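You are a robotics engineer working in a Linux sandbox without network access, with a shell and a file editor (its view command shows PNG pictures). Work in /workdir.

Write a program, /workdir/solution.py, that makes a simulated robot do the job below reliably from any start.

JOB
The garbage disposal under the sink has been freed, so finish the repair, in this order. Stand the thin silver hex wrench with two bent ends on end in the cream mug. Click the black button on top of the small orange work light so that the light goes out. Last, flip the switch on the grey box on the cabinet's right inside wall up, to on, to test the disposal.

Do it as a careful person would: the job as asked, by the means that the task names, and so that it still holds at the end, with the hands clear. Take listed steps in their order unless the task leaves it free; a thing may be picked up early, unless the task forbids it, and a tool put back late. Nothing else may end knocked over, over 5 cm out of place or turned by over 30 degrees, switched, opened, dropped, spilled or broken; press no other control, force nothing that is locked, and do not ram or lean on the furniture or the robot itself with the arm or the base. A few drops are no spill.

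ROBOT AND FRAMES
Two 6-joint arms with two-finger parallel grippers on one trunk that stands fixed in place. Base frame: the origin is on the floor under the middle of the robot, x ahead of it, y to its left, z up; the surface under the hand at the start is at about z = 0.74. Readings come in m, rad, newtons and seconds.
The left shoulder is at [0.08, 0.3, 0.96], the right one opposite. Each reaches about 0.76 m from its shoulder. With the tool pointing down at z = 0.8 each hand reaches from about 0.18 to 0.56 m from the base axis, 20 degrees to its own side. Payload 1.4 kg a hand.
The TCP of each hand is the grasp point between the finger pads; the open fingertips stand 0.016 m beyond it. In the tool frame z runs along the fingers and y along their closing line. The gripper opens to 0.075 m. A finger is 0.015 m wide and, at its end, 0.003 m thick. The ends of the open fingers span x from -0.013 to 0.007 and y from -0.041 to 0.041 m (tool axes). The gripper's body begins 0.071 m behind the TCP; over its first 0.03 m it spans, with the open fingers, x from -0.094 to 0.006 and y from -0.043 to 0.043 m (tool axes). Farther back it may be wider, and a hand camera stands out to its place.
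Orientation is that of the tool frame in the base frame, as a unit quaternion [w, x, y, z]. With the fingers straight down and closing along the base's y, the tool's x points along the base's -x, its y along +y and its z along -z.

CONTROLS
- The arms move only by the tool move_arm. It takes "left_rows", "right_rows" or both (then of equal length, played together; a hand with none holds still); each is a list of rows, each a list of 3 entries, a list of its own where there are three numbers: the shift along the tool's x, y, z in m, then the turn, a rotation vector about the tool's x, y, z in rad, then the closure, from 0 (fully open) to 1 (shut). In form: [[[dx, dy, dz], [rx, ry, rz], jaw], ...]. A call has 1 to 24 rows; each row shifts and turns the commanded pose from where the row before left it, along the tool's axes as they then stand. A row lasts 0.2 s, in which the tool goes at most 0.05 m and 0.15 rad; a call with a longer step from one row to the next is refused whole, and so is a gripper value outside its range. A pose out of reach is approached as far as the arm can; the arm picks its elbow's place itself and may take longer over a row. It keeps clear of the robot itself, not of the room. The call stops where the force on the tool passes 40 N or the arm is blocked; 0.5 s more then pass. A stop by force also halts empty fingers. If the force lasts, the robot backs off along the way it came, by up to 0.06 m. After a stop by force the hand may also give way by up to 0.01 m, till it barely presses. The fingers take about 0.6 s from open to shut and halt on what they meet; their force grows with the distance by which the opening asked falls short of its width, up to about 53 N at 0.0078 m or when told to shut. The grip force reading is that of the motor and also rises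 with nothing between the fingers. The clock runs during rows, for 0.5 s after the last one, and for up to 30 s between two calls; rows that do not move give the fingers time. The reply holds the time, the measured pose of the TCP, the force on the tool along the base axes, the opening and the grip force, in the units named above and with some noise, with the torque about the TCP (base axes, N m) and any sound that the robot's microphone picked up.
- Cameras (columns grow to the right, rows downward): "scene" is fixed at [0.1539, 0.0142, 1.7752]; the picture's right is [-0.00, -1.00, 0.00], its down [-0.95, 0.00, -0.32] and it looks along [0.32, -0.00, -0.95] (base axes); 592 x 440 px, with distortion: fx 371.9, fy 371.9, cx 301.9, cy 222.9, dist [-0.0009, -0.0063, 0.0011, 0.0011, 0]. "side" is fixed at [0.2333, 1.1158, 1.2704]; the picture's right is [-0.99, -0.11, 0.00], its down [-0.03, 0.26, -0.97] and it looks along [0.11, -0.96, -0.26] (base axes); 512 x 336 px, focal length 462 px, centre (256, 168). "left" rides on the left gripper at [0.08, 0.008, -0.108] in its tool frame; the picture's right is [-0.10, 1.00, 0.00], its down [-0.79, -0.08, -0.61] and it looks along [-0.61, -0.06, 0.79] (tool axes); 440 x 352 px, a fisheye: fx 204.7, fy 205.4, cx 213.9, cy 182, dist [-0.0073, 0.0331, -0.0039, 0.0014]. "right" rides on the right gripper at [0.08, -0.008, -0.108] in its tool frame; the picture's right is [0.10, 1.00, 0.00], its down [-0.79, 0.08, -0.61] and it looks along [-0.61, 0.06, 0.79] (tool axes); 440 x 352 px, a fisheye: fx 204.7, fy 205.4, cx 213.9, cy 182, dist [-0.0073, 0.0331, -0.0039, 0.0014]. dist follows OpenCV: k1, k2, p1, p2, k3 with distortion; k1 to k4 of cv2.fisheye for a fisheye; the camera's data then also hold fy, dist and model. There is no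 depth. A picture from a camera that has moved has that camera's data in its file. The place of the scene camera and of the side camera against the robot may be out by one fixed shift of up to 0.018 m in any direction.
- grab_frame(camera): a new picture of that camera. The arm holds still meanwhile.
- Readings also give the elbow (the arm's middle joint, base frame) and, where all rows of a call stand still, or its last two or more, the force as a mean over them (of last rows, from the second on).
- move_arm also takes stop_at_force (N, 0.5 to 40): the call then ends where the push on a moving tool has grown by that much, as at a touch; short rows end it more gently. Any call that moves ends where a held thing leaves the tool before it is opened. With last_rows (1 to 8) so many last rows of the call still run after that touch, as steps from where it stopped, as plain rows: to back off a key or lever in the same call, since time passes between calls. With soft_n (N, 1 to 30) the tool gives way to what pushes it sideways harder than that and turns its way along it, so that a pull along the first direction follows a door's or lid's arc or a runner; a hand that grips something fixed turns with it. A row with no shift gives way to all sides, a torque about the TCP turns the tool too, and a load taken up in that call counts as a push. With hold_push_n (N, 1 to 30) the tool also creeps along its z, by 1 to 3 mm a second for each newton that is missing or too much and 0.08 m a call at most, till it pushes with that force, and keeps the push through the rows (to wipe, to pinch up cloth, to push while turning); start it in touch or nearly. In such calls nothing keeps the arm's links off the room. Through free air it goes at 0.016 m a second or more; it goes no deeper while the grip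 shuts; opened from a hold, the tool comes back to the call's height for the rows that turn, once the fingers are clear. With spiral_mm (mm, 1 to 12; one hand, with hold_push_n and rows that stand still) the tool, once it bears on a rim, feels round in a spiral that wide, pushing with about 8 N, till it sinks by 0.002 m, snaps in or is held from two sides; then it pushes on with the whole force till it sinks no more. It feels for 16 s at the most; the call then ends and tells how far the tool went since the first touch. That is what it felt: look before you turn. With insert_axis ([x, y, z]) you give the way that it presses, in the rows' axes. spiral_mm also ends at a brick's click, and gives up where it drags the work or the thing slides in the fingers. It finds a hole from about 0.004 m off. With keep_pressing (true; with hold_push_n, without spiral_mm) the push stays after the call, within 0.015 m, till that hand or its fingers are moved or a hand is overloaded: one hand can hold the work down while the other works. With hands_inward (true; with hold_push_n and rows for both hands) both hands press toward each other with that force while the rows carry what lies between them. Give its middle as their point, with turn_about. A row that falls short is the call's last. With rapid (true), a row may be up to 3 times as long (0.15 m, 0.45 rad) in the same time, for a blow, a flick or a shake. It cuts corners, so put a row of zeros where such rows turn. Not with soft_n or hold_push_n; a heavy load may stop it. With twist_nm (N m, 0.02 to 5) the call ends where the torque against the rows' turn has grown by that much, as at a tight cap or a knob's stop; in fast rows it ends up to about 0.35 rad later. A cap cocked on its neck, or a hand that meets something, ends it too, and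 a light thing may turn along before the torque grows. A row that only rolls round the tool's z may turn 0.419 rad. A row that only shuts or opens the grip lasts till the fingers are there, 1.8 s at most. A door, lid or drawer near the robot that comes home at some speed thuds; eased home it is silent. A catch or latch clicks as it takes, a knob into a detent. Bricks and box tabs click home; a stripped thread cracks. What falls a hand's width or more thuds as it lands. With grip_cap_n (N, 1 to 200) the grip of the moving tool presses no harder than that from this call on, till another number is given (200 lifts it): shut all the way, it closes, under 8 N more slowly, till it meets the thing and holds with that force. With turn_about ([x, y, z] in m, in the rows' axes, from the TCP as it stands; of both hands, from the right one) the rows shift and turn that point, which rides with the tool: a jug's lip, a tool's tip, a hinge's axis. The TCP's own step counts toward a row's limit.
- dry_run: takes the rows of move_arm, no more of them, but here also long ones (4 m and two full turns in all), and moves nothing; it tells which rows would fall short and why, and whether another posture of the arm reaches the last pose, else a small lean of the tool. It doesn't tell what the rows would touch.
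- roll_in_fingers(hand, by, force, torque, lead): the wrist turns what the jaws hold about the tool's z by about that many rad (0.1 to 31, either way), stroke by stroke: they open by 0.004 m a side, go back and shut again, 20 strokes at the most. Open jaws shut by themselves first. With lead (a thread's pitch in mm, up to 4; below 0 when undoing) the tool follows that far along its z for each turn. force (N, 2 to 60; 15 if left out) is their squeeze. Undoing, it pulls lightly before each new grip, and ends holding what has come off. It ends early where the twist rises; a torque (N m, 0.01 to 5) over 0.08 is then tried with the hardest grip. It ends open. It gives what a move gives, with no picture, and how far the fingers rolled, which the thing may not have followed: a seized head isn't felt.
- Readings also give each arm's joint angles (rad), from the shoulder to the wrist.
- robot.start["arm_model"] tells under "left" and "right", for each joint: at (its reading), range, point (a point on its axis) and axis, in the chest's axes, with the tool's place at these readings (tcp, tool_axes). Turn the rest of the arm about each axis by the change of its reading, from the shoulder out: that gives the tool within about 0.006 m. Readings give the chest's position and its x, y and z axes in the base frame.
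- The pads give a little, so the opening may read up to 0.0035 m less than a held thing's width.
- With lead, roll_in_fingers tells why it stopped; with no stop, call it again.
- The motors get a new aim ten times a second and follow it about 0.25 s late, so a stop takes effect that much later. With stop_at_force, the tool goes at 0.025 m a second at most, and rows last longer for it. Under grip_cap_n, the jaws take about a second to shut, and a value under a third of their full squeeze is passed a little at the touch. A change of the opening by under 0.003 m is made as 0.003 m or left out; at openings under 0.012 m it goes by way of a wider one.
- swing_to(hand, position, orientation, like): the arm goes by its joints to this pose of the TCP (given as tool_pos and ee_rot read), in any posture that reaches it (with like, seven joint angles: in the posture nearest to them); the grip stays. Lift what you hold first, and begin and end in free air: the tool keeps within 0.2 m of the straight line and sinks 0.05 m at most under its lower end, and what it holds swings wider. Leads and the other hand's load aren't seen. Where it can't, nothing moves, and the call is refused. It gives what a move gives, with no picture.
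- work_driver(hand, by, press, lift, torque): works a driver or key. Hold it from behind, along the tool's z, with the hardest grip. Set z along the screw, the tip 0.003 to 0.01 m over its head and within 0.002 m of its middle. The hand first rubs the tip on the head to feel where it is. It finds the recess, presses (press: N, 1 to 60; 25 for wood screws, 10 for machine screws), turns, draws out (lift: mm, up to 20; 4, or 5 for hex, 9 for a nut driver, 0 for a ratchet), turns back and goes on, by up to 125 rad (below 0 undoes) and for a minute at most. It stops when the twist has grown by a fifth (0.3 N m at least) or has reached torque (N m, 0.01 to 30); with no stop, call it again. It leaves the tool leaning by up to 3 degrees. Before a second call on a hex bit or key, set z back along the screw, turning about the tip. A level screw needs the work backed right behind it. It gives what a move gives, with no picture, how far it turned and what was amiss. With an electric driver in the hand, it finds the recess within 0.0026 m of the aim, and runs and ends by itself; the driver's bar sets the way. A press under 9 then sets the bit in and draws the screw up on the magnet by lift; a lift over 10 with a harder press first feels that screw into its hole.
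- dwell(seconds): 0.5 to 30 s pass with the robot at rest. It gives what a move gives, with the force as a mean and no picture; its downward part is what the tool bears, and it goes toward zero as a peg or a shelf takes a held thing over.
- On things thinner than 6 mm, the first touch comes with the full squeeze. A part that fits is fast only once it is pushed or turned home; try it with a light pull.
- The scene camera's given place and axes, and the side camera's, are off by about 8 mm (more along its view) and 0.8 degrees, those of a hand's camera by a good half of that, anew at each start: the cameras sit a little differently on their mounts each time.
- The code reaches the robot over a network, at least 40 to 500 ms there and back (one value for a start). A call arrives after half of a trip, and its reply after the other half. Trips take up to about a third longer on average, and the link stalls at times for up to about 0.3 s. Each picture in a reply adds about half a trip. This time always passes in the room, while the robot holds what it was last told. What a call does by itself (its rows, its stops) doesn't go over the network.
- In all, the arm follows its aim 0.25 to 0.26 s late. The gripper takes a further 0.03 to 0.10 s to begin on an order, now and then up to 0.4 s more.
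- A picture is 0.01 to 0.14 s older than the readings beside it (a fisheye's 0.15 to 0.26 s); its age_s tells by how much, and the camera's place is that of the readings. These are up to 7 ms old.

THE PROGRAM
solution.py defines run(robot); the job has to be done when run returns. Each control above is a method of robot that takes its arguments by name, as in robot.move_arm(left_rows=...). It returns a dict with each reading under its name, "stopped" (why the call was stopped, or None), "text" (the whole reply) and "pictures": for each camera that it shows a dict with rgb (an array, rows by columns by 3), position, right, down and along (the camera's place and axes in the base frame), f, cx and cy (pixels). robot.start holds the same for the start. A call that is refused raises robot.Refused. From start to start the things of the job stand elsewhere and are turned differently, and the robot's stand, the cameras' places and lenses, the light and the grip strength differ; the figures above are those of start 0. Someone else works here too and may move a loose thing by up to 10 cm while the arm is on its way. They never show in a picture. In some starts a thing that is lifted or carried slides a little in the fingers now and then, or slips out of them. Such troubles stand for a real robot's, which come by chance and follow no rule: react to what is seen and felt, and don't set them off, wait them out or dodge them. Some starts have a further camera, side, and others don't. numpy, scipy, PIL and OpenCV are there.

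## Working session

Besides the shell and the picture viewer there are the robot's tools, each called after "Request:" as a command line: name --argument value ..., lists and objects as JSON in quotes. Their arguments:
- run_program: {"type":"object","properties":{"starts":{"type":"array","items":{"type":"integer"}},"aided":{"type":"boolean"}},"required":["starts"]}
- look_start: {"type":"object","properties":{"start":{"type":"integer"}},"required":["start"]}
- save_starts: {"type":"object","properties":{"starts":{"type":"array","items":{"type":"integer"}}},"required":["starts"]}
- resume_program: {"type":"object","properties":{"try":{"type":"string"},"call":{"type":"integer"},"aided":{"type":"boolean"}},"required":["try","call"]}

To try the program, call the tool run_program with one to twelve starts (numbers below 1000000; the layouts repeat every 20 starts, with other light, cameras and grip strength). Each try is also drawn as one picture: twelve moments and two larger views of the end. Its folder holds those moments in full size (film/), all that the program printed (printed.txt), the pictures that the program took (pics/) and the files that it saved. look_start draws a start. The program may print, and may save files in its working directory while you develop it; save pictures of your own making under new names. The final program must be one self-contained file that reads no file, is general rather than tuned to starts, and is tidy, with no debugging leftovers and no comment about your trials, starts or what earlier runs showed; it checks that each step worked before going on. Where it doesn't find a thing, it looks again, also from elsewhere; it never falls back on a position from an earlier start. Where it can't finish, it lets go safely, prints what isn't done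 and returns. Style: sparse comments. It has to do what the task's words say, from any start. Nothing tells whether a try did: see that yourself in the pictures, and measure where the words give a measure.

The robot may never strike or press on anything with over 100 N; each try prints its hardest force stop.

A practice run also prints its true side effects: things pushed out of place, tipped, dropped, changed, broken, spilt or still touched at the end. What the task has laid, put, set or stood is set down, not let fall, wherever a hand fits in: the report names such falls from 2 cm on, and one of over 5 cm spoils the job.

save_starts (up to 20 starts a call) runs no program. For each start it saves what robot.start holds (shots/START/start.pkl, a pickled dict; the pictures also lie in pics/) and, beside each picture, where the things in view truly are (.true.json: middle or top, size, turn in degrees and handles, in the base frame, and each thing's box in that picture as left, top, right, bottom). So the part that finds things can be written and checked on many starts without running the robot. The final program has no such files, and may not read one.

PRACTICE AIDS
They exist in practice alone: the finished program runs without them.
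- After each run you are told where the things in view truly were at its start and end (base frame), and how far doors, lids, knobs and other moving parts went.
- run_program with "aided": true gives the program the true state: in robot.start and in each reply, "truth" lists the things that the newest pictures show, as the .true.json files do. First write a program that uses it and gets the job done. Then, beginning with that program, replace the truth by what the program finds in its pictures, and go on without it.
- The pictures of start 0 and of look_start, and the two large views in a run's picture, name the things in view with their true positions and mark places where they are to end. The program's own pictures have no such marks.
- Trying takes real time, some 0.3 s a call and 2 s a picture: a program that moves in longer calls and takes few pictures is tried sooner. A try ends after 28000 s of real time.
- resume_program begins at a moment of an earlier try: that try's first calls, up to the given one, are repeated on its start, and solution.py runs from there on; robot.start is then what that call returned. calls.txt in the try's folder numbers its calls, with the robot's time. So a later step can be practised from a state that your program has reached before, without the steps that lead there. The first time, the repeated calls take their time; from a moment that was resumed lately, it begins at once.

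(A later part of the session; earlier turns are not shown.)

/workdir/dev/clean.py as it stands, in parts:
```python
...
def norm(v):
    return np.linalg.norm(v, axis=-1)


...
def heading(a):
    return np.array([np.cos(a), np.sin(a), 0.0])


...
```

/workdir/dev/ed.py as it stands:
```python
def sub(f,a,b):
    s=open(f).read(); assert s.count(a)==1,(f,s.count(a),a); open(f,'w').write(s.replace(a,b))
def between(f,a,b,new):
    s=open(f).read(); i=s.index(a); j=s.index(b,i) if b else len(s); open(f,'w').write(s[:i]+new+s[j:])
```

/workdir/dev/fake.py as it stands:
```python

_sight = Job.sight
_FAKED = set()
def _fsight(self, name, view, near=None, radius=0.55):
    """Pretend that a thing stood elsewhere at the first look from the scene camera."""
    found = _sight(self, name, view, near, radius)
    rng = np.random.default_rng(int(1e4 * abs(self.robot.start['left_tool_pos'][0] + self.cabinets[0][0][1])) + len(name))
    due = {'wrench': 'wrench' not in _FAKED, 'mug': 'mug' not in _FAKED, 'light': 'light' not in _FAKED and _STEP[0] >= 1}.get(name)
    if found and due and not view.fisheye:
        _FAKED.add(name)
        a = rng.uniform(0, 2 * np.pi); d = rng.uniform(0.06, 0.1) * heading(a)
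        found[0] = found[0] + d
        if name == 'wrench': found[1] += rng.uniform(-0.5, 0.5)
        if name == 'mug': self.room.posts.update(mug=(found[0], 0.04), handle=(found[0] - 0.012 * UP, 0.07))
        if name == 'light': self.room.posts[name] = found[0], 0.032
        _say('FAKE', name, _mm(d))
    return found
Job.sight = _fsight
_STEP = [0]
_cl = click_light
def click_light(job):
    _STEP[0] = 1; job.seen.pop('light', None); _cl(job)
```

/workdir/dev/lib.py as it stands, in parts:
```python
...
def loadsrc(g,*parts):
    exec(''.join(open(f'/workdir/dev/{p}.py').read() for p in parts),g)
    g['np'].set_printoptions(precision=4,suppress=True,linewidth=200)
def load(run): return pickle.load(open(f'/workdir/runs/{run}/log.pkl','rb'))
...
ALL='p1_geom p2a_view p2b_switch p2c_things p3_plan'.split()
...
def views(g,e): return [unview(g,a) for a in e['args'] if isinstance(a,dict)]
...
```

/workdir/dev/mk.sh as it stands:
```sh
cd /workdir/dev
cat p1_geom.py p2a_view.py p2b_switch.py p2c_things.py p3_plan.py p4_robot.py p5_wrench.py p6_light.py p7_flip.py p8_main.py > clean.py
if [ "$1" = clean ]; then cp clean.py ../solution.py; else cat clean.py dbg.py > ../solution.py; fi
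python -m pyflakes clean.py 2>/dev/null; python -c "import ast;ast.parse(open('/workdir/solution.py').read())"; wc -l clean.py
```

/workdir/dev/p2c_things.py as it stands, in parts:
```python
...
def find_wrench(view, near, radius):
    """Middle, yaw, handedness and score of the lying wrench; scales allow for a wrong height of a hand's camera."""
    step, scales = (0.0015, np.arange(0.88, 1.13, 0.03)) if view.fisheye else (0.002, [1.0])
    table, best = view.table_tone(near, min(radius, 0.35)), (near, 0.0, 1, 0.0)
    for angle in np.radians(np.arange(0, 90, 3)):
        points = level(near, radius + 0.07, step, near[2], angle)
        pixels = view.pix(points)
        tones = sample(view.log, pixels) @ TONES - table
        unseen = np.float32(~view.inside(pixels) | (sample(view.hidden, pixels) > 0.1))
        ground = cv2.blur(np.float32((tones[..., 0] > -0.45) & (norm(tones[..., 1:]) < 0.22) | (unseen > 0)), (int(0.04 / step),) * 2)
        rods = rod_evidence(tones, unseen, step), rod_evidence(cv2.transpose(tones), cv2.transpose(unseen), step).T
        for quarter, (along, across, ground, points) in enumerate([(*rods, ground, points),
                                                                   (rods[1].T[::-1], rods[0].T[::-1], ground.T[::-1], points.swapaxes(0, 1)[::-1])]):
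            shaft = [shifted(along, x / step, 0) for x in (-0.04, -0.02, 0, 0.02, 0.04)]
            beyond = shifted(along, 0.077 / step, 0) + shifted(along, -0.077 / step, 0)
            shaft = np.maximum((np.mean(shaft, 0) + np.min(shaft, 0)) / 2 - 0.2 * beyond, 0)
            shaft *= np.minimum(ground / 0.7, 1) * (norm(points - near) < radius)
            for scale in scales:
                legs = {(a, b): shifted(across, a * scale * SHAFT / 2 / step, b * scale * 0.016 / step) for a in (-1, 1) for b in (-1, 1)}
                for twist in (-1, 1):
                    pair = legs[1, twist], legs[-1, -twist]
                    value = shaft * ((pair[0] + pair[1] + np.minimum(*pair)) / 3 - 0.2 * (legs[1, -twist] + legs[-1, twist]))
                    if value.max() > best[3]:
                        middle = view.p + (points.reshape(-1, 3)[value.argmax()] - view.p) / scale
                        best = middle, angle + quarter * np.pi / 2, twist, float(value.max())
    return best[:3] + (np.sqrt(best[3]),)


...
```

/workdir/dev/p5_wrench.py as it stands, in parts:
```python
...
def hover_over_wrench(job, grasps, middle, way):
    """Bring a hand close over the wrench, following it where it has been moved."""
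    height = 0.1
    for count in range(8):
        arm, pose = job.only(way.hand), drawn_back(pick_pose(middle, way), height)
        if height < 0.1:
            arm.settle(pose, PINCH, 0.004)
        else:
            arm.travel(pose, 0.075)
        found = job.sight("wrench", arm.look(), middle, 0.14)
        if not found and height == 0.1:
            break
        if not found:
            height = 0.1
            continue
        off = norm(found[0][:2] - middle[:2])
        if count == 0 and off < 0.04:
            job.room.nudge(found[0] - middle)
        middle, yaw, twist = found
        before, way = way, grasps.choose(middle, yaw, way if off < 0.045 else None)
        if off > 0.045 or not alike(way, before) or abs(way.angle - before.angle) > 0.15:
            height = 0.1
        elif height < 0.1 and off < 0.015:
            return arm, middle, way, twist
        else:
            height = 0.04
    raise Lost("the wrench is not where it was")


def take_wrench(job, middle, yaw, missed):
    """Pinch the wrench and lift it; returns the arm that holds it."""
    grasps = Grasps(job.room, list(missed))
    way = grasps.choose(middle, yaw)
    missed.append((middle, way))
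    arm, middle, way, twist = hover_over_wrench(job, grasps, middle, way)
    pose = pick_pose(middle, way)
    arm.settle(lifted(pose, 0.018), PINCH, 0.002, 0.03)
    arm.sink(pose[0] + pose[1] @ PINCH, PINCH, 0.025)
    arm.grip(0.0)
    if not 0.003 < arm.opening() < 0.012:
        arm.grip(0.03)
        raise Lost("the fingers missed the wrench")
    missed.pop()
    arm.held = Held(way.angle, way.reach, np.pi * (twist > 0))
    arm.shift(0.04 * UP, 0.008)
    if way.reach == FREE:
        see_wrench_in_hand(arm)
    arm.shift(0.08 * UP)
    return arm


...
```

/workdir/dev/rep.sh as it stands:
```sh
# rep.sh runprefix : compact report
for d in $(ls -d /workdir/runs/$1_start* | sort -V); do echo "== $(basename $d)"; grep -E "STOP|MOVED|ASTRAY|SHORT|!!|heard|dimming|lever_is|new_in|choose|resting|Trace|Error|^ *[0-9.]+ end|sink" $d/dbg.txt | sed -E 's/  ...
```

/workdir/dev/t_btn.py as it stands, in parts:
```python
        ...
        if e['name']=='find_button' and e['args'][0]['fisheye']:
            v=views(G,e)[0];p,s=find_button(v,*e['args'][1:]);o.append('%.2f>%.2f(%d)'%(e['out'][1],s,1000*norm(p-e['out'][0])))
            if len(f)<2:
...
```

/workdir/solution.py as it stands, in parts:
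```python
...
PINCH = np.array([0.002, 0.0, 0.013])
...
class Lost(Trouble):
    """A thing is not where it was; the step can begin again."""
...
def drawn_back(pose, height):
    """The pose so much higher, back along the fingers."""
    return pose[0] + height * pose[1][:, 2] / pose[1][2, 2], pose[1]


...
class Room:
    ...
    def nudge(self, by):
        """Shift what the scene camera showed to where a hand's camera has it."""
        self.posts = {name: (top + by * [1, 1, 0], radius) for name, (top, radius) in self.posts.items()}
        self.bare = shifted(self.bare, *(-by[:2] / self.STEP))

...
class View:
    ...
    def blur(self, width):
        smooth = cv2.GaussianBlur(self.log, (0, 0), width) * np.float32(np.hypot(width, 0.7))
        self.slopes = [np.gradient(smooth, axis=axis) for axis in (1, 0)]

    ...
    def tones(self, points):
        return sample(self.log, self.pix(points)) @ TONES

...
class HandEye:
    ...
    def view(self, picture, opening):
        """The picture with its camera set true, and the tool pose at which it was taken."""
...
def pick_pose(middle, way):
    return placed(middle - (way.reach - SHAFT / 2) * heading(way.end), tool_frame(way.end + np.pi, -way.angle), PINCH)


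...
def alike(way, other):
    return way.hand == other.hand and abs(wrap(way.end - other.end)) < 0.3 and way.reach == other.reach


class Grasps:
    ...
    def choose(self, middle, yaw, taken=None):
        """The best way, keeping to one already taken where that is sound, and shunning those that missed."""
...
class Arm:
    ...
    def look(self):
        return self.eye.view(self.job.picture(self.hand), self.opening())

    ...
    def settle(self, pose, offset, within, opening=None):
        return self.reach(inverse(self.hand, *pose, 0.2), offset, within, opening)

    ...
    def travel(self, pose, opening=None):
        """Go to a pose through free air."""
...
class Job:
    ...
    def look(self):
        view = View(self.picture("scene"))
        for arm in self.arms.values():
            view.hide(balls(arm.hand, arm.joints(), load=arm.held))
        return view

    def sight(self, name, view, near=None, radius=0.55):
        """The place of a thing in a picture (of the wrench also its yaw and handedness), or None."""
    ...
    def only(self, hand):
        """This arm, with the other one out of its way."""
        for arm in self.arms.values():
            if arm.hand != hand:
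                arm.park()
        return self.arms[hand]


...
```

```bash
cd /workdir/dev; bash rep.sh 027; for s in 118 201; do grep -E "find_wrench|choose|!!|travel|resting" ../runs/027_start$s/dbg.txt | head -42 | cut -c1-120; done
```

```text
== 027_start116
choose right end 330 angle 14 reach 88|choose right end 333 angle 14 reach 88|choose right end 330 angle 14 reach 88|sink left 1,2,1|sink left 2,2,4|new_in_mouth 0.238|heard: click|sink left 1,-1,2|#22 dimming 0.0098|heard: click|#28 lever_is_up hand 0.5993|end|
== 027_start118
choose right end 318 angle 3 reach 88|choose right end 315 angle -12 reach 88|choose right end 315 angle -12 reach 88|choose right end 318 angle -12 reach 88|choose right end 315 angle -12 reach 88|choose right end 315 angle -12 reach 88|!! take_wrench the wrench is not where it was|new_in_mouth 0.012|choose right end 318 angle 3 reach 88|choose right end 318 angle -12 reach 88|choose right end 315 angle -12 reach 88|choose right end 315 angle -12 reach 88|choose right end 315 angle -12 reach 88|choose right end 315 angle -12 reach 88|!! take_wrench the wrench is not where it was|new_in_mouth 0.010|choose right end 318 angle 0 reach 23|choose right end 315 angle 3 reach 88|choose right end 315 angle 0 reach 23|choose right end 315 angle 0 reach 23|choose right end 315 angle 0 reach 23|sink left 0,0,0|resting_place 385,0,743 135|sink left -1,1,4|new_in_mouth 0.013|choose right end 318 angle 14 reach 88|choose right end 312 angle 14 reach 88|choose right end 315 angle 14 reach 88|sink left 1,1,2|sink left 0,1,5|new_in_mouth 0.221|heard: click|sink left 0,-1,-2|#54 dimming 0.0138| the force on the tool passed its limit at 40 N (the readings are from| the arm was blocked (hand on something outside)|heard: click|#60 lever_is_up hand 0.6879|end|
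== 027_start130
choose right end 228 angle -12 reach 23|choose right end 228 angle -12 reach 23|choose right end 228 angle -20 reach 23|sink left 1,0,9|resting_place 485,-25,743 255|sink left 2,1,0|new_in_mouth 0.009|choose left end 255 angle 14 reach 88|choose left end 258 angle 14 reach 88|choose left end 255 angle 14 reach 88|sink left -1,0,0|sink left 2,-3,-2|new_in_mouth 0.379|heard: click|sink left 4,-1,5|#29 dimming 0.0141|heard: click|#35 lever_is_up hand 0.6142|end|
== 027_start201
choose right end 219 angle -28 reach 23|choose right end 222 angle -28 reach 23|choose right end 222 angle -28 reach 23|choose right end 222 angle -28 reach 23|choose right end 219 angle -28 reach 23|!! take_wrench the wrench is not where it was|new_in_mouth 0.028|choose right end 219 angle -6 reach 88|choose right end 225 angle -6 reach 88|choose right end 222 angle -6 reach 88|sink left 0,0,2|ASTRAY 5 rows 28,10,4 0.13 rad|sink left 1,-1,-1|new_in_mouth 0.443|heard: click|sink left 0,0,-2|#34 dimming 0.0134| the arm was blocked|heard: click|#40 lever_is_up hand 0.6012|end|
== 027_start203
choose left end 96 angle 6 reach 88|choose left end 96 angle 6 reach 88|choose left end 99 angle 6 reach 88|sink left 0,1,-3|sink left 2,-4,-4|new_in_mouth 0.358|heard: click|sink left 0,0,-1|#22 dimming 0.0137| the arm was blocked (hand on something outside)|heard: click|#28 lever_is_up hand 0.5792|end|
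== 027_start205
choose left end 51 angle 10 reach 88|choose left end 51 angle 10 reach 88|choose left end 51 angle 10 reach 88|sink left 0,1,-3|sink left 1,-1,1|new_in_mouth 0.617|heard: click|sink left 1,0,-2|#22 dimming 0.0139| the arm was blocked (hand on something outside)|heard: click|#28 lever_is_up hand 0.5664|end|
== 027_start208
choose left end 183 angle 6 reach 88|choose left end 180 angle 6 reach 88|choose left end 180 angle 6 reach 88|sink left -1,0,3|sink left 2,-2,-2|new_in_mouth 0.571|heard: click|sink left 1,-1,-3|#22 dimming 0.0136| the arm was blocked (hand on something outside)|heard: click|#28 lever_is_up hand 0.6339|end|
== 027_start209
choose right end 135 angle 14 reach 88|choose right end 135 angle 14 reach 88|choose right end 138 angle 14 reach 88|sink left 1,1,-2|sink left 3,0,-1|new_in_mouth 0.285|heard: click|sink left 0,0,-3|#22 dimming 0.0123| the force on the tool passed its limit at 40 N (the readings are from| the force on the tool passed its limit at 40 N (the readings are from| the arm was blocked|heard: click|#28 lever_is_up hand 0.6250|end|
== 027_start210
choose right end 228 angle -20 reach 23|choose right end 228 angle -20 reach 23|choose right end 228 angle -20 reach 23|sink left 1,1,5|resting_place 485,-25,743 255|sink left 2,2,0|new_in_mouth 0.025|choose left end 255 angle 18 reach 88|choose left end 255 angle 18 reach 88|choose left end 255 angle 18 reach 88|sink left -1,0,0|sink left 2,-3,-1|new_in_mouth 0.302|heard: click|sink left 3,-2,7|#28 dimming 0.0137|heard: click|#34 lever_is_up hand 0.6658|end|
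== 027_start212
choose left end 219 angle 10 reach 88|choose left end 216 angle 10 reach 88|choose left end 216 angle 10 reach 88|sink left 0,0,3|sink left 2,-3,-3|new_in_mouth 0.587|heard: click|sink left 1,0,-2|#22 dimming 0.0141| the arm was blocked (hand on something outside)| the force on the tool passed its limit at 40 N (the readings are from| the force on the tool passed its limit at 44 N (the readings are from|heard: click|#28 lever_is_up hand 0.5890|end|
 10.3 -- travel left 227,472,1040  7.4s
 13.1 -- travel right 227,-472,1040  7.2s
 13.1 #4 find_wrench 0.63 at 311,20,743 off   yaw 138 tw 1 14.5s
 13.1 -- choose right end 318 angle 3 reach 88 0.1s
 32.4 -- travel right 281,47,856  45.7s
 32.4 #5 find_wrench hand 0.83 at 305,18,749 off -6,-2,6  yaw 135 tw 1 2.2s
 32.4 -- choose right end 315 angle -12 reach 88 0.1s
 36.6 -- travel right 298,26,863  9.5s
 36.6 #6 find_wrench hand 0.88 at 305,20,743 off 0,2,0  yaw 135 tw 1 2.6s
 36.6 -- choose right end 315 angle -12 reach 88 0.1s
 43.2 #7 find_wrench hand 0.42 at 204,39,724 off -101,18,-19  yaw 36 tw -1 2.3s
 47.2 -- travel right 298,28,856  9.5s
 47.2 #8 find_wrench hand 0.79 at 305,19,749 off 0,-2,6  yaw 138 tw 1 2.3s
 47.2 -- choose right end 318 angle -12 reach 88 0.1s
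 54.1 #9 find_wrench hand 0.46 at 205,38,724 off -100,19,-19  yaw 39 tw -1 2.2s
 57.8 -- travel right 297,26,862  7.7s
 57.8 #10 find_wrench hand 0.88 at 306,18,749 off 1,0,6  yaw 135 tw 1 2.3s
 57.8 -- choose right end 315 angle -12 reach 88 0.1s
 65.2 #11 find_wrench hand 0.44 at 300,20,747 off -5,2,4  yaw 135 tw 1 3.1s
 69.1 -- travel right 298,26,862  7.8s
 69.1 #12 find_wrench hand 0.88 at 308,19,749 off 2,0,6  yaw 135 tw 1 2.8s
 69.1 -- choose right end 315 angle -12 reach 88 0.2s
 69.1 !! take_wrench the wrench is not where it was
 82.6 -- travel right 227,-472,1040  18.1s
 82.6 #16 find_wrench 0.63 at 311,20,743 off   yaw 138 tw 1 7.6s
 82.6 -- choose right end 318 angle 3 reach 88 0.1s
102.6 -- travel right 281,47,856  47.5s
102.6 #17 find_wrench hand 0.83 at 306,17,756 off -5,-2,13  yaw 138 tw 1 2.2s
102.6 -- choose right end 318 angle -12 reach 88 0.1s
106.7 -- travel right 298,24,869  10.0s
106.7 #18 find_wrench hand 0.89 at 307,19,749 off 1,2,6  yaw 135 tw 1 2.4s
106.7 -- choose right end 315 angle -12 reach 88 0.1s
113.5 #19 find_wrench hand 0.47 at 300,20,747 off -7,1,4  yaw 135 tw 1 2.5s
117.6 -- travel right 300,26,862  9.4s
117.6 #20 find_wrench hand 0.88 at 305,19,743 off -2,0,0  yaw 135 tw 1 2.1s
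117.6 -- choose right end 315 angle -12 reach 88 0.1s
124.7 #21 find_wrench hand 0.42 at 207,38,729 off -98,19,-14  yaw 33 tw -1 2.9s
128.5 -- travel right 297,26,856  5.9s
128.5 #22 find_wrench hand 0.87 at 305,19,743 off 0,0,0  yaw 135 tw 1 2.5s
128.5 -- choose right end 315 angle -12 reach 88 0.1s
134.7 #23 find_wrench hand 0.42 at 202,41,724 off -103,22,-19  yaw 33 tw -1 2.4s
138.7 -- travel right 297,26,856  7.2s
 10.1 -- travel left 227,472,1040  5.9s
 12.8 -- travel right 227,-472,1040  6.2s
 12.8 #4 find_wrench 0.72 at 510,-190,743 off   yaw 39 tw 1 10.0s
 12.8 -- choose right end 219 angle -28 reach 23 0.0s
 29.0 -- travel right 440,-247,855  37.0s
 29.0 #5 find_wrench hand 0.68 at 498,-178,762 off -12,12,19  yaw 42 tw 1 2.7s
 29.0 -- choose right end 222 angle -28 reach 23 0.0s
 33.9 #6 find_wrench hand 0.48 at 498,-174,757 off 0,4,14  yaw 39 tw 1 2.2s
 37.4 -- travel right 431,-239,874  6.7s
 37.4 #7 find_wrench hand 0.66 at 500,-178,763 off 2,1,20  yaw 42 tw 1 2.3s
 37.4 -- choose right end 222 angle -28 reach 23 0.0s
 43.1 #8 find_wrench hand 0.48 at 499,-174,757 off -1,4,14  yaw 39 tw 1 2.2s
 46.6 -- travel right 433,-238,876  8.2s
 46.6 #9 find_wrench hand 0.68 at 499,-180,764 off -1,-2,21  yaw 42 tw 1 2.2s
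 46.6 -- choose right end 222 angle -28 reach 23 0.0s
 52.3 #10 find_wrench hand 0.45 at 497,-175,757 off -2,5,14  yaw 39 tw 1 2.4s
 56.0 -- travel right 432,-240,876  8.0s
 56.0 #11 find_wrench hand 0.67 at 500,-179,764 off 0,1,21  yaw 39 tw 1 2.0s
 56.0 -- choose right end 219 angle -28 reach 23 0.1s
 61.5 #12 find_wrench hand 0.49 at 498,-174,757 off -2,4,14  yaw 39 tw 1 2.3s
 61.5 !! take_wrench the wrench is not where it was
 70.1 -- travel right 227,-472,1040  9.6s
 70.1 #16 find_wrench 0.74 at 510,-190,743 off   yaw 39 tw 1 7.2s
 70.1 -- choose right end 219 angle -6 reach 88 0.1s
 85.4 -- travel right 527,-176,856  37.6s
 85.4 #17 find_wrench hand 0.77 at 511,-172,761 off 1,18,18  yaw 45 tw 1 2.3s
 85.4 -- choose right end 225 angle -6 reach 88 0.0s
 89.7 #18 find_wrench hand 0.78 at 508,-168,743 off -3,3,0  yaw 42 tw 1 4.8s
 89.7 -- choose right end 222 angle -6 reach 88 0.0s
116.7 -- travel right 545,-216,961  27.7s
144.4 -- travel right 227,-472,1040  6.6s
152.2 -- travel left 396,80,923  13.2s
171.0 -- travel left 227,472,1040  8.9s
180.7 -- travel left 662,197,1004  24.3s
186.5 -- travel left 712,184,995  13.0s
188.7 -- travel left 729,182,995  3.8s
217.3 -- travel left 227,472,1040  9.6s
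```

```bash
cd /workdir/dev && export OMP_NUM_THREADS=1 OPENBLAS_NUM_THREADS=1; python sh.py -c 3 027_start118:6,7,11 027_start201:5,6,18
```

```text
(no output)
```

View /workdir/pics/o.png

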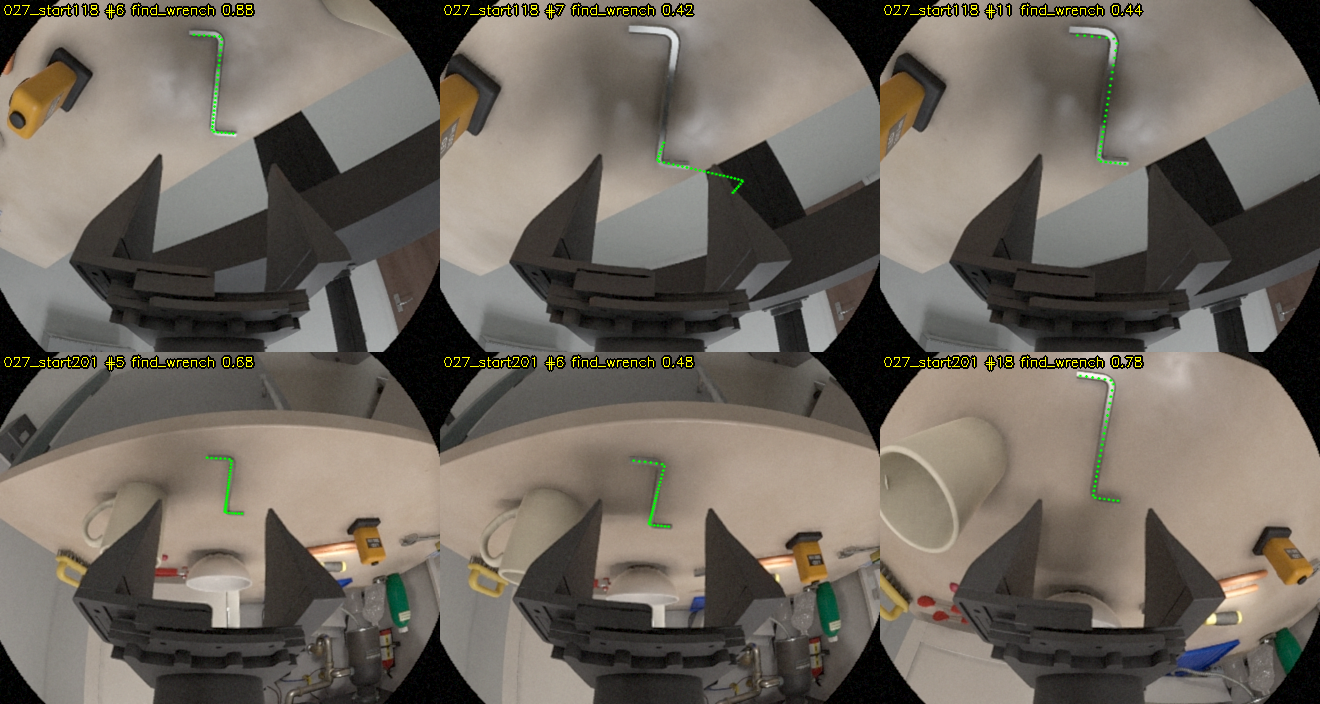

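```bash
cd /workdir/dev && export OMP_NUM_THREADS=1 OPENBLAS_NUM_THREADS=1; cat > t_wr.py <<'E'
from lib import *
G=globals();loadsrc(G,*ALL)
src=open('p2c_things.py').read();fs={}
for t in sys.argv[1].split(','):
    g=dict(G);exec(src.replace('tones[..., 0] > -0.45) & (norm','tones[..., 0] > -%s) & (norm'%t),g);fs[t]=g['find_wrench']
for run in sys.argv[2:]:
    L=load(run);o=[]
    es=[e for e in L if e['name']=='find_wrench' and e['args'][0]['fisheye']][:3]
    for e in es[1:]:
        v=views(G,e)[0];near=e['args'][1];s='%.2f'%e['out'][-1]
        for t,f in fs.items():
            r=f(v,near,0.14);s+=' >%.2f(%d)'%(r[-1],1000*norm((r[0]-near)[:2]))
            side=heading(e['out'][1]+np.pi/2);s+=' f%.2f'%max(f(v,near+k*0.15*side,0.1)[-1] for k in(-1,1))
        o.append(s)
    print(run,' | '.join(o),flush=True)
E
python t_wr.py 0.45,0.7,1.0 027_start118 027_start201 027_start203 027_start130 > /tmp/a.txt & python t_wr.py 0.45,0.7,1.0 027_start205 027_start208 027_start209 027_start212 027_start116 > /tmp/b.txt; wait; cat /tmp/a.txt /tmp/b.txt
```

```text
027_start118 0.88 >0.88(2) f0.37 >0.88(2) f0.37 >0.88(2) f0.37 | 0.42 >0.42(103) f0.37 >0.57(4) f0.37 >0.75(4) f0.37
027_start201 0.48 >0.48(4) f0.30 >0.61(4) f0.30 >0.61(4) f0.30 | 0.66 >0.66(2) f0.18 >0.66(2) f0.18 >0.66(2) f0.18
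027_start203 0.85 >0.85(1) f0.36 >0.85(1) f0.36 >0.85(1) f0.36
027_start130 0.66 >0.66(8) f0.48 >0.74(7) f0.48 >0.74(7) f0.48 | 0.83 >0.83(12) f0.30 >0.83(12) f0.30 >0.83(12) f0.30
027_start205 0.87 >0.87(0) f0.27 >0.87(0) f0.27 >0.87(0) f0.27
027_start208 0.87 >0.87(0) f0.27 >0.87(0) f0.27 >0.87(0) f0.27
027_start209 0.86 >0.86(3) f0.33 >0.86(3) f0.33 >0.86(3) f0.33
027_start212 0.86 >0.86(3) f0.29 >0.86(3) f0.29 >0.86(3) f0.29
027_start116 0.81 >0.81(1) f0.33 >0.81(1) f0.33 >0.81(1) f0.33
```

```bash
cd /workdir/dev && python - <<'E'
from ed import *
sub('p2c_things.py','''        ground = cv2.blur(np.float32((tones[..., 0] > -0.45) & (norm(tones[..., 1:]) < 0.22) | (unseen > 0)), (int(0.04 / step),) * 2)
''','''        ground = (tones[..., 0] > darkest) & (norm(tones[..., 1:]) < 0.22) | (unseen > 0)
        ground = cv2.blur(np.float32(ground), (int(0.04 / step),) * 2)
''')
sub('p2c_things.py','''    """Middle, yaw, handedness and score of the lying wrench; scales allow for a wrong height of a hand's camera."""
    step, scales = (0.0015, np.arange(0.88, 1.13, 0.03)) if view.fisheye else (0.002, [1.0])
''','''    """Middle, yaw, handedness and score of the lying wrench."""
    # A hand's camera may be off in height, and the hand casts a shadow.
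    step, scales, darkest = (0.0015, np.arange(0.88, 1.13, 0.03), -1.0) if view.fisheye else (0.002, [1.0], -0.45)
''')
between('p5_wrench.py','    height = 0.1\n    for count','def take_wrench','''    height, close = 0.1, False
    for count in range(10):
        arm, pose = job.only(way.hand), drawn_back(pick_pose(middle, way), height)
        if close:
            arm.settle(pose, PINCH, 0.004)
        else:
            arm.travel(pose, 0.075)
        found = job.sight("wrench", arm.look(), middle, 0.14)
        if not found and height > 0.11:
            break
        if not found:
            height += 0.03
            continue
        off = norm(found[0][:2] - middle[:2])
        if count == 0 and off < 0.04:
            job.room.nudge(found[0] - middle)
        middle, yaw, twist = found
        before, way = way, grasps.choose(middle, yaw, way if off < 0.045 else None)
        if off > 0.045 or not alike(way, before) or abs(way.angle - before.angle) > 0.15:
            height, close = 0.1, False
        elif close and off < 0.015:
            return arm, middle, way, twist
        elif not close:
            height, close = 0.04, True
    raise Lost("the wrench is not where it was")


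''')
E
bash mk.sh; cat fake.py >> ../solution.py
```

```text
1670 clean.py
```

Request:
run_program --starts '[218,221,202,204,206,207,213,214]' --aided true

```text
start 218: the program ran to its end; ended at 17 s after 5 calls; force stops 0; side effects: none; picture: runs/028_start218/film.png
truly, at the start (base frame, m): offset hex wrench middle [0.31, 0.007, 0.743], turned 137.0 degrees; mug middle [0.337, -0.181, 0.787], turned -70.0 degrees; work light button middle [0.435, 0.117, 0.825], slid to -0.0 (shut 0.0, open 0.003); disposal switch middle [0.817, -0.139, 1.034], turned to -25.0 degrees (shut -25.0, open 25.0); adjustable spanner middle [0.52, 0.38, 0.748], turned -90.0 degrees; radish end middle [0.54, -0.358, 0.75], turned -5.0 degrees; radish end middle [0.552, -0.313, 0.751], turned -35.0 degrees; work light middle [0.435, 0.117, 0.781], turned -90.0 degrees; radish end middle [0.552, -0.403, 0.751], turned 25.0 degrees; carrot end middle [0.57, -0.2, 0.755], turned -90.0 degrees; scrap bowl middle [0.57, -0.183, 0.774], turned -90.0 degrees; carrot end middle [0.555, -0.174, 0.755], turned -10.0 degrees; carrot end middle [0.585, -0.175, 0.755], turned -50.0 degrees; tongs middle [0.653, -0.409, 0.755], turned -90.0 degrees; water pump pliers middle [0.55, 0.046, 0.748], turned -82.0 degrees; sponge middle [0.55, 0.555, 0.756]
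truly, at the end (base frame, m): offset hex wrench middle [0.31, 0.007, 0.743], turned 137.0 degrees; mug middle [0.337, -0.181, 0.787], turned -70.0 degrees; work light button middle [0.435, 0.117, 0.825], slid to -0.0 (shut 0.0, open 0.003); disposal switch middle [0.817, -0.139, 1.034], turned to -25.0 degrees (shut -25.0, open 25.0); adjustable spanner middle [0.52, 0.38, 0.748], turned -90.0 degrees; radish end middle [0.552, -0.403, 0.751], turned 25.0 degrees; radish end middle [0.54, -0.358, 0.75], turned -5.0 degrees; sponge middle [0.55, 0.555, 0.756]
truly, parts that move: work light button slides from 0 (shut) to 3 (open) mm: -0 at the start, -0 to -0 on the way, -0 at the end; disposal switch turns from -25 (shut) to 25 (open) degrees: -25 at the start, -25 to -25 on the way, -25 at the end; right cabinet door turns from 0 (shut) to 178 (open) degrees: 177 at the start, 177 to 177 on the way, 177 at the end
Stopped, as the wrench is out of reach. Not done: stand the wrench in the mug; click the work light off; flip the disposal switch on.

start 221: the program ran to its end; ended at 17 s after 5 calls; force stops 0; side effects: none; picture: runs/028_start221/film.png
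truly, at the start (base frame, m): offset hex wrench middle [0.497, -0.179, 0.743], turned -143.0 degrees; mug middle [0.594, -0.28, 0.787], turned -69.0 degrees; work light button middle [0.387, 0.086, 0.825], slid to -0.0 (shut 0.0, open 0.003); disposal switch middle [0.818, 0.197, 1.034], turned to -25.0 degrees (shut -25.0, open 25.0); adjustable spanner middle [0.24, 0.354, 0.748], turned -45.0 degrees; flat screwdriver middle [0.568, 0.21, 0.755], turned -51.0 degrees; work light middle [0.387, 0.086, 0.781], turned -45.0 degrees; water pump pliers middle [0.519, 0.117, 0.748], turned -37.0 degrees; sponge middle [0.138, 0.499, 0.756]; carrot end middle [0.679, -0.035, 0.755], turned 35.0 degrees; scrap bowl middle [0.695, -0.03, 0.774], turned -45.0 degrees; carrot end middle [0.707, -0.042, 0.755], turned -45.0 degrees; radish end middle [0.774, -0.135, 0.751], turned 10.0 degrees; carrot end middle [0.699, -0.014, 0.755], turned -5.0 degrees; radish end middle [0.798, -0.175, 0.75], turned 40.0 degrees
truly, at the end (base frame, m): offset hex wrench middle [0.497, -0.179, 0.743], turned -143.0 degrees; mug middle [0.594, -0.28, 0.787], turned -69.0 degrees; work light button middle [0.387, 0.086, 0.825], slid to -0.0 (shut 0.0, open 0.003); disposal switch middle [0.818, 0.197, 1.034], turned to -25.0 degrees (shut -25.0, open 25.0); sponge middle [0.138, 0.499, 0.756]; adjustable spanner middle [0.24, 0.354, 0.748], turned -45.0 degrees; dish cloth middle [0.046, 0.68, 0.741], its own corners [[-0.135, 0.682, 0.741], [0.037, 0.505, 0.741], [0.218, 0.676, 0.741], [0.047, 0.854, 0.742]], 100% lying open; green cleaner bottle middle [0.387, 0.818, 0.878], turned -173.0 degrees
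truly, parts that move: work light button slides from 0 (shut) to 3 (open) mm: -0 at the start, -0 to -0 on the way, -0 at the end; disposal switch turns from -25 (shut) to 25 (open) degrees: -25 at the start, -25 to -25 on the way, -25 at the end
Stopped, as the wrench is out of reach. Not done: stand the wrench in the mug; click the work light off; flip the disposal switch on.

start 202: the program ran to its end; ended at 214 s after 102 calls; force stops 0; side effects: none; picture: runs/028_start202/film.png
truly, at the start (base frame, m): offset hex wrench middle [0.38, -0.022, 0.743], turned -166.0 degrees; mug middle [0.364, -0.269, 0.787], turned 165.0 degrees; work light button middle [0.418, 0.2, 0.825], slid to -0.0 (shut 0.0, open 0.003); disposal switch middle [0.767, -0.089, 1.034], turned to -25.0 degrees (shut -25.0, open 25.0); work light middle [0.418, 0.2, 0.781], turned -90.0 degrees; radish end middle [0.523, -0.275, 0.75], turned -5.0 degrees; adjustable spanner middle [0.47, 0.43, 0.748], turned -90.0 degrees; radish end middle [0.535, -0.32, 0.751], turned 25.0 degrees; radish end middle [0.535, -0.23, 0.751], turned -35.0 degrees; water pump pliers middle [0.533, 0.129, 0.748], turned -82.0 degrees; carrot end middle [0.553, -0.117, 0.755], turned -90.0 degrees; tongs middle [0.635, -0.326, 0.755], turned -90.0 degrees; scrap bowl middle [0.553, -0.1, 0.774], turned -90.0 degrees; carrot end middle [0.538, -0.091, 0.755], turned -10.0 degrees; flat screwdriver middle [0.633, 0.16, 0.755], turned -96.0 degrees; carrot end middle [0.568, -0.092, 0.755], turned -50.0 degrees
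truly, at the end (base frame, m): offset hex wrench middle [0.388, -0.28, 0.797], turned -76.0 degrees; mug middle [0.364, -0.269, 0.787], turned 166.0 degrees; work light button middle [0.418, 0.2, 0.825], slid to -0.0 (shut 0.0, open 0.003); disposal switch middle [0.767, -0.089, 1.046], turned to 25.0 degrees (shut -25.0, open 25.0); adjustable spanner middle [0.47, 0.43, 0.748], turned -90.0 degrees; sponge middle [0.5, 0.605, 0.756]; scrubbing brush middle [0.522, -0.59, 0.782], turned -5.0 degrees; work light middle [0.418, 0.2, 0.781], turned -90.0 degrees; right cabinet door middle [0.657, -0.378, 1.047], turned to 177.0 degrees (shut 0.0, open 178.0)
truly, parts that move: work light button slides from 0 (shut) to 3 (open) mm: -0 at the start, -0 to 1.6 on the way, -0 at the end; disposal switch turns from -25 (shut) to 25 (open) degrees: -25 at the start, -25 to 25 on the way, 25 at the end; right cabinet door turns from 0 (shut) to 178 (open) degrees: 177 at the start, 177 to 177 on the way, 177 at the end; tank temperature dial turns from -70 (shut) to 70 (open) degrees: 0 at the start, 0 to 0 on the way, 0 at the end

start 204: the program ran to its end; ended at 211 s after 109 calls; force stops 1, the hardest at 40 N; side effects: none; picture: runs/028_start204/film.png
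truly, at the start (base frame, m): offset hex wrench middle [0.284, -0.027, 0.743], turned -95.0 degrees; mug middle [0.58, -0.163, 0.787], turned -60.0 degrees; work light button middle [0.247, 0.177, 0.825], slid to -0.0 (shut 0.0, open 0.003); disposal switch middle [0.747, 0.268, 1.034], turned to -25.0 degrees (shut -25.0, open 25.0); flat screwdriver middle [0.428, 0.301, 0.755], turned -51.0 degrees; water pump pliers middle [0.379, 0.208, 0.748], turned -37.0 degrees; work light middle [0.247, 0.177, 0.781], turned -45.0 degrees; adjustable spanner middle [0.17, 0.424, 0.748], turned -45.0 degrees; carrot end middle [0.559, 0.077, 0.755], turned -5.0 degrees; scrap bowl middle [0.555, 0.06, 0.774], turned -45.0 degrees; carrot end middle [0.539, 0.056, 0.755], turned 35.0 degrees; carrot end middle [0.567, 0.048, 0.755], turned -45.0 degrees; radish end middle [0.658, -0.085, 0.75], turned 40.0 degrees; radish end middle [0.634, -0.045, 0.751], turned 10.0 degrees; radish end middle [0.698, -0.108, 0.751], turned 70.0 degrees; sponge middle [0.067, 0.569, 0.756]
truly, at the end (base frame, m): offset hex wrench middle [0.573, -0.135, 0.797], turned -156.0 degrees; mug middle [0.58, -0.162, 0.787], turned -60.0 degrees; work light button middle [0.247, 0.177, 0.825], slid to -0.0 (shut 0.0, open 0.003); disposal switch middle [0.747, 0.268, 1.046], turned to 25.0 degrees (shut -25.0, open 25.0); adjustable spanner middle [0.17, 0.424, 0.748], turned -45.0 degrees; flat screwdriver middle [0.428, 0.301, 0.755], turned -51.0 degrees; work light middle [0.247, 0.177, 0.781], turned -45.0 degrees; water pump pliers middle [0.379, 0.208, 0.748], turned -37.0 degrees; white bottle cap middle [0.316, 0.889, 1.009], turned -173.0 degrees
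truly, parts that move: work light button slides from 0 (shut) to 3 (open) mm: -0 at the start, -0 to 2.3 on the way, -0 at the end; disposal switch turns from -25 (shut) to 25 (open) degrees: -25 at the start, -25 to 25 on the way, 25 at the end; right cabinet door turns from 0 (shut) to 178 (open) degrees: 177 at the start, 177 to 177 on the way, 177 at the end; tank temperature dial turns from -70 (shut) to 70 (open) degrees: 0 at the start, 0 to 0 on the way, 0 at the end

start 206: the program ran to its end; ended at 198 s after 98 calls; force stops 0; side effects: none; picture: runs/028_start206/film.png
truly, at the start (base frame, m): offset hex wrench middle [0.281, -0.033, 0.743], turned 77.0 degrees; mug middle [0.254, -0.189, 0.787], turned -166.0 degrees; work light button middle [0.301, 0.2, 0.825], slid to -0.0 (shut 0.0, open 0.003); disposal switch middle [0.717, -0.089, 1.034], turned to -25.0 degrees (shut -25.0, open 25.0); radish end middle [0.418, -0.32, 0.751], turned 25.0 degrees; radish end middle [0.406, -0.275, 0.75], turned -5.0 degrees; radish end middle [0.418, -0.23, 0.751], turned -35.0 degrees; work light middle [0.301, 0.2, 0.781], turned -90.0 degrees; tongs middle [0.519, -0.326, 0.755], turned -90.0 degrees; adjustable spanner middle [0.42, 0.43, 0.748], turned -90.0 degrees; water pump pliers middle [0.416, 0.129, 0.748], turned -82.0 degrees; flat screwdriver middle [0.516, 0.16, 0.755], turned -96.0 degrees; carrot end middle [0.436, -0.117, 0.755], turned -90.0 degrees; scrap bowl middle [0.436, -0.1, 0.774], turned -90.0 degrees; carrot end middle [0.421, -0.091, 0.755], turned -10.0 degrees; carrot end middle [0.451, -0.092, 0.755], turned -50.0 degrees
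truly, at the end (base frame, m): offset hex wrench middle [0.265, -0.167, 0.802], turned 102.0 degrees; mug middle [0.254, -0.189, 0.787], turned -166.0 degrees; work light button middle [0.301, 0.2, 0.825], slid to -0.0 (shut 0.0, open 0.003); disposal switch middle [0.717, -0.089, 1.046], turned to 25.0 degrees (shut -25.0, open 25.0); adjustable spanner middle [0.42, 0.43, 0.748], turned -90.0 degrees; scrubbing brush middle [0.472, -0.59, 0.782], turned -5.0 degrees; radish end middle [0.418, -0.32, 0.751], turned 25.0 degrees; work light middle [0.301, 0.2, 0.781], turned -90.0 degrees; right cabinet door middle [0.607, -0.378, 1.047], turned to 177.0 degrees (shut 0.0, open 178.0); radish end middle [0.406, -0.275, 0.75], turned -5.0 degrees; radish end middle [0.418, -0.23, 0.751], turned -35.0 degrees; tongs middle [0.519, -0.326, 0.755], turned -90.0 degrees
truly, parts that move: work light button slides from 0 (shut) to 3 (open) mm: -0 at the start, -0 to 1.7 on the way, -0 at the end; disposal switch turns from -25 (shut) to 25 (open) degrees: -25 at the start, -25 to 25 on the way, 25 at the end; right cabinet door turns from 0 (shut) to 178 (open) degrees: 177 at the start, 177 to 177 on the way, 177 at the end; tank temperature dial turns from -70 (shut) to 70 (open) degrees: 0 at the start, 0 to 0 on the way, 0 at the end

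start 207: the program ran to its end; ended at 229 s after 102 calls; force stops 0; side effects: none; picture: runs/028_start207/film.png
truly, at the start (base frame, m): offset hex wrench middle [0.362, 0.195, 0.743], turned 152.0 degrees; mug middle [0.356, -0.116, 0.787], turned 65.0 degrees; work light button middle [0.385, 0.31, 0.825], slid to -0.0 (shut 0.0, open 0.003); disposal switch middle [0.767, -0.039, 1.034], turned to -25.0 degrees (shut -25.0, open 25.0); work light middle [0.385, 0.31, 0.781], turned -90.0 degrees; water pump pliers middle [0.5, 0.239, 0.748], turned -82.0 degrees; radish end middle [0.502, -0.21, 0.751], turned 25.0 degrees; radish end middle [0.49, -0.165, 0.75], turned -5.0 degrees; adjustable spanner middle [0.47, 0.48, 0.748], turned -90.0 degrees; flat screwdriver middle [0.6, 0.27, 0.755], turned -96.0 degrees; radish end middle [0.502, -0.12, 0.751], turned -35.0 degrees; tongs middle [0.603, -0.216, 0.755], turned -90.0 degrees; scrubbing brush middle [0.522, -0.54, 0.782], turned -5.0 degrees; right cabinet door middle [0.657, -0.328, 1.047], turned to 177.0 degrees (shut 0.0, open 178.0); carrot end middle [0.505, 0.019, 0.755], turned -10.0 degrees; scrap bowl middle [0.52, 0.01, 0.774], turned -90.0 degrees
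truly, at the end (base frame, m): offset hex wrench middle [0.359, -0.139, 0.799], turned 112.0 degrees; mug middle [0.356, -0.116, 0.787], turned 65.0 degrees; work light button middle [0.385, 0.31, 0.825], slid to -0.0 (shut 0.0, open 0.003); disposal switch middle [0.767, -0.039, 1.046], turned to 25.0 degrees (shut -25.0, open 25.0); work light middle [0.385, 0.31, 0.781], turned -90.0 degrees; adjustable spanner middle [0.47, 0.48, 0.748], turned -90.0 degrees; scrubbing brush middle [0.522, -0.54, 0.782], turned -5.0 degrees; sponge middle [0.5, 0.655, 0.756]; water pump pliers middle [0.5, 0.239, 0.748], turned -82.0 degrees
truly, parts that move: work light button slides from 0 (shut) to 3 (open) mm: -0 at the start, -0 to 1.8 on the way, -0 at the end; disposal switch turns from -25 (shut) to 25 (open) degrees: -25 at the start, -25 to 25 on the way, 25 at the end; right cabinet door turns from 0 (shut) to 178 (open) degrees: 177 at the start, 177 to 177 on the way, 177 at the end; tank temperature dial turns from -70 (shut) to 70 (open) degrees: 0 at the start, 0 to 0 on the way, 0 at the end
Starting over, as the work light is not where it was.

start 213: the program ran to its end; ended at 235 s after 101 calls; force stops 0; side effects: none; picture: runs/028_start213/film.png
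truly, at the start (base frame, m): offset hex wrench middle [0.328, -0.045, 0.743], turned -39.0 degrees; mug middle [0.377, -0.28, 0.787], turned -65.0 degrees; work light button middle [0.475, 0.15, 0.825], slid to -0.0 (shut 0.0, open 0.003); disposal switch middle [0.817, -0.139, 1.034], turned to -25.0 degrees (shut -25.0, open 25.0); adjustable spanner middle [0.52, 0.38, 0.748], turned -90.0 degrees; work light middle [0.475, 0.15, 0.781], turned -90.0 degrees; radish end middle [0.58, -0.325, 0.75], turned -5.0 degrees; radish end middle [0.592, -0.28, 0.751], turned -35.0 degrees; radish end middle [0.592, -0.37, 0.751], turned 25.0 degrees; carrot end middle [0.61, -0.167, 0.755], turned -90.0 degrees; scrap bowl middle [0.61, -0.15, 0.774], turned -90.0 degrees; carrot end middle [0.595, -0.141, 0.755], turned -10.0 degrees; carrot end middle [0.625, -0.142, 0.755], turned -50.0 degrees; water pump pliers middle [0.59, 0.079, 0.748], turned -82.0 degrees; sponge middle [0.55, 0.555, 0.756]; tongs middle [0.692, -0.376, 0.755], turned -90.0 degrees
truly, at the end (base frame, m): offset hex wrench middle [0.375, -0.252, 0.799], turned -118.0 degrees; mug middle [0.378, -0.28, 0.787], turned -65.0 degrees; work light button middle [0.475, 0.15, 0.825], slid to -0.0 (shut 0.0, open 0.003); disposal switch middle [0.817, -0.139, 1.046], turned to 25.0 degrees (shut -25.0, open 25.0); adjustable spanner middle [0.52, 0.38, 0.748], turned -90.0 degrees; sponge middle [0.55, 0.555, 0.756]
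truly, parts that move: work light button slides from 0 (shut) to 3 (open) mm: -0 at the start, -0 to 1.9 on the way, -0 at the end; disposal switch turns from -25 (shut) to 25 (open) degrees: -25 at the start, -25 to 25 on the way, 25 at the end; right cabinet door turns from 0 (shut) to 178 (open) degrees: 177 at the start, 177 to 177 on the way, 177 at the end; tank temperature dial turns from -70 (shut) to 70 (open) degrees: 0 at the start, 0 to 0 on the way, 0 at the end

start 214: the program ran to its end; ended at 251 s after 100 calls; force stops 0; side effects: none; picture: runs/028_start214/film.png
truly, at the start (base frame, m): offset hex wrench middle [0.373, -0.084, 0.743], turned -83.0 degrees; mug middle [0.568, -0.211, 0.787], turned 109.0 degrees; work light button middle [0.37, 0.104, 0.825], slid to -0.0 (shut 0.0, open 0.003); disposal switch middle [0.818, 0.197, 1.034], turned to -25.0 degrees (shut -25.0, open 25.0); adjustable spanner middle [0.24, 0.354, 0.748], turned -45.0 degrees; flat screwdriver middle [0.55, 0.228, 0.755], turned -51.0 degrees; work light middle [0.37, 0.104, 0.781], turned -45.0 degrees; water pump pliers middle [0.501, 0.135, 0.748], turned -37.0 degrees; sponge middle [0.138, 0.499, 0.756]; carrot end middle [0.661, -0.017, 0.755], turned 35.0 degrees; scrap bowl middle [0.677, -0.013, 0.774], turned -45.0 degrees; carrot end middle [0.689, -0.025, 0.755], turned -45.0 degrees; radish end middle [0.757, -0.117, 0.751], turned 10.0 degrees; radish end middle [0.78, -0.158, 0.75], turned 40.0 degrees; carrot end middle [0.682, 0.004, 0.755], turned -5.0 degrees
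truly, at the end (base frame, m): offset hex wrench middle [0.585, -0.222, 0.798], turned 162.0 degrees; mug middle [0.568, -0.211, 0.787], turned 109.0 degrees; work light button middle [0.37, 0.104, 0.825], slid to -0.0 (shut 0.0, open 0.003); disposal switch middle [0.818, 0.197, 1.046], turned to 25.0 degrees (shut -25.0, open 25.0); sponge middle [0.138, 0.499, 0.756]; adjustable spanner middle [0.24, 0.354, 0.748], turned -45.0 degrees; dish cloth middle [0.046, 0.68, 0.741], its own corners [[-0.135, 0.682, 0.741], [0.037, 0.505, 0.741], [0.218, 0.676, 0.741], [0.047, 0.854, 0.742]], 100% lying open; green cleaner bottle middle [0.387, 0.818, 0.878], turned -173.0 degrees
truly, parts that move: work light button slides from 0 (shut) to 3 (open) mm: -0 at the start, -0 to 1.9 on the way, -0 at the end; disposal switch turns from -25 (shut) to 25 (open) degrees: -25 at the start, -25 to 25 on the way, 25 at the end; right cabinet door turns from 0 (shut) to 178 (open) degrees: 177 at the start, 177 to 177 on the way, 177 at the end; tank temperature dial turns from -70 (shut) to 70 (open) degrees: 0 at the start, 0 to 0 on the way, 0 at the end
```

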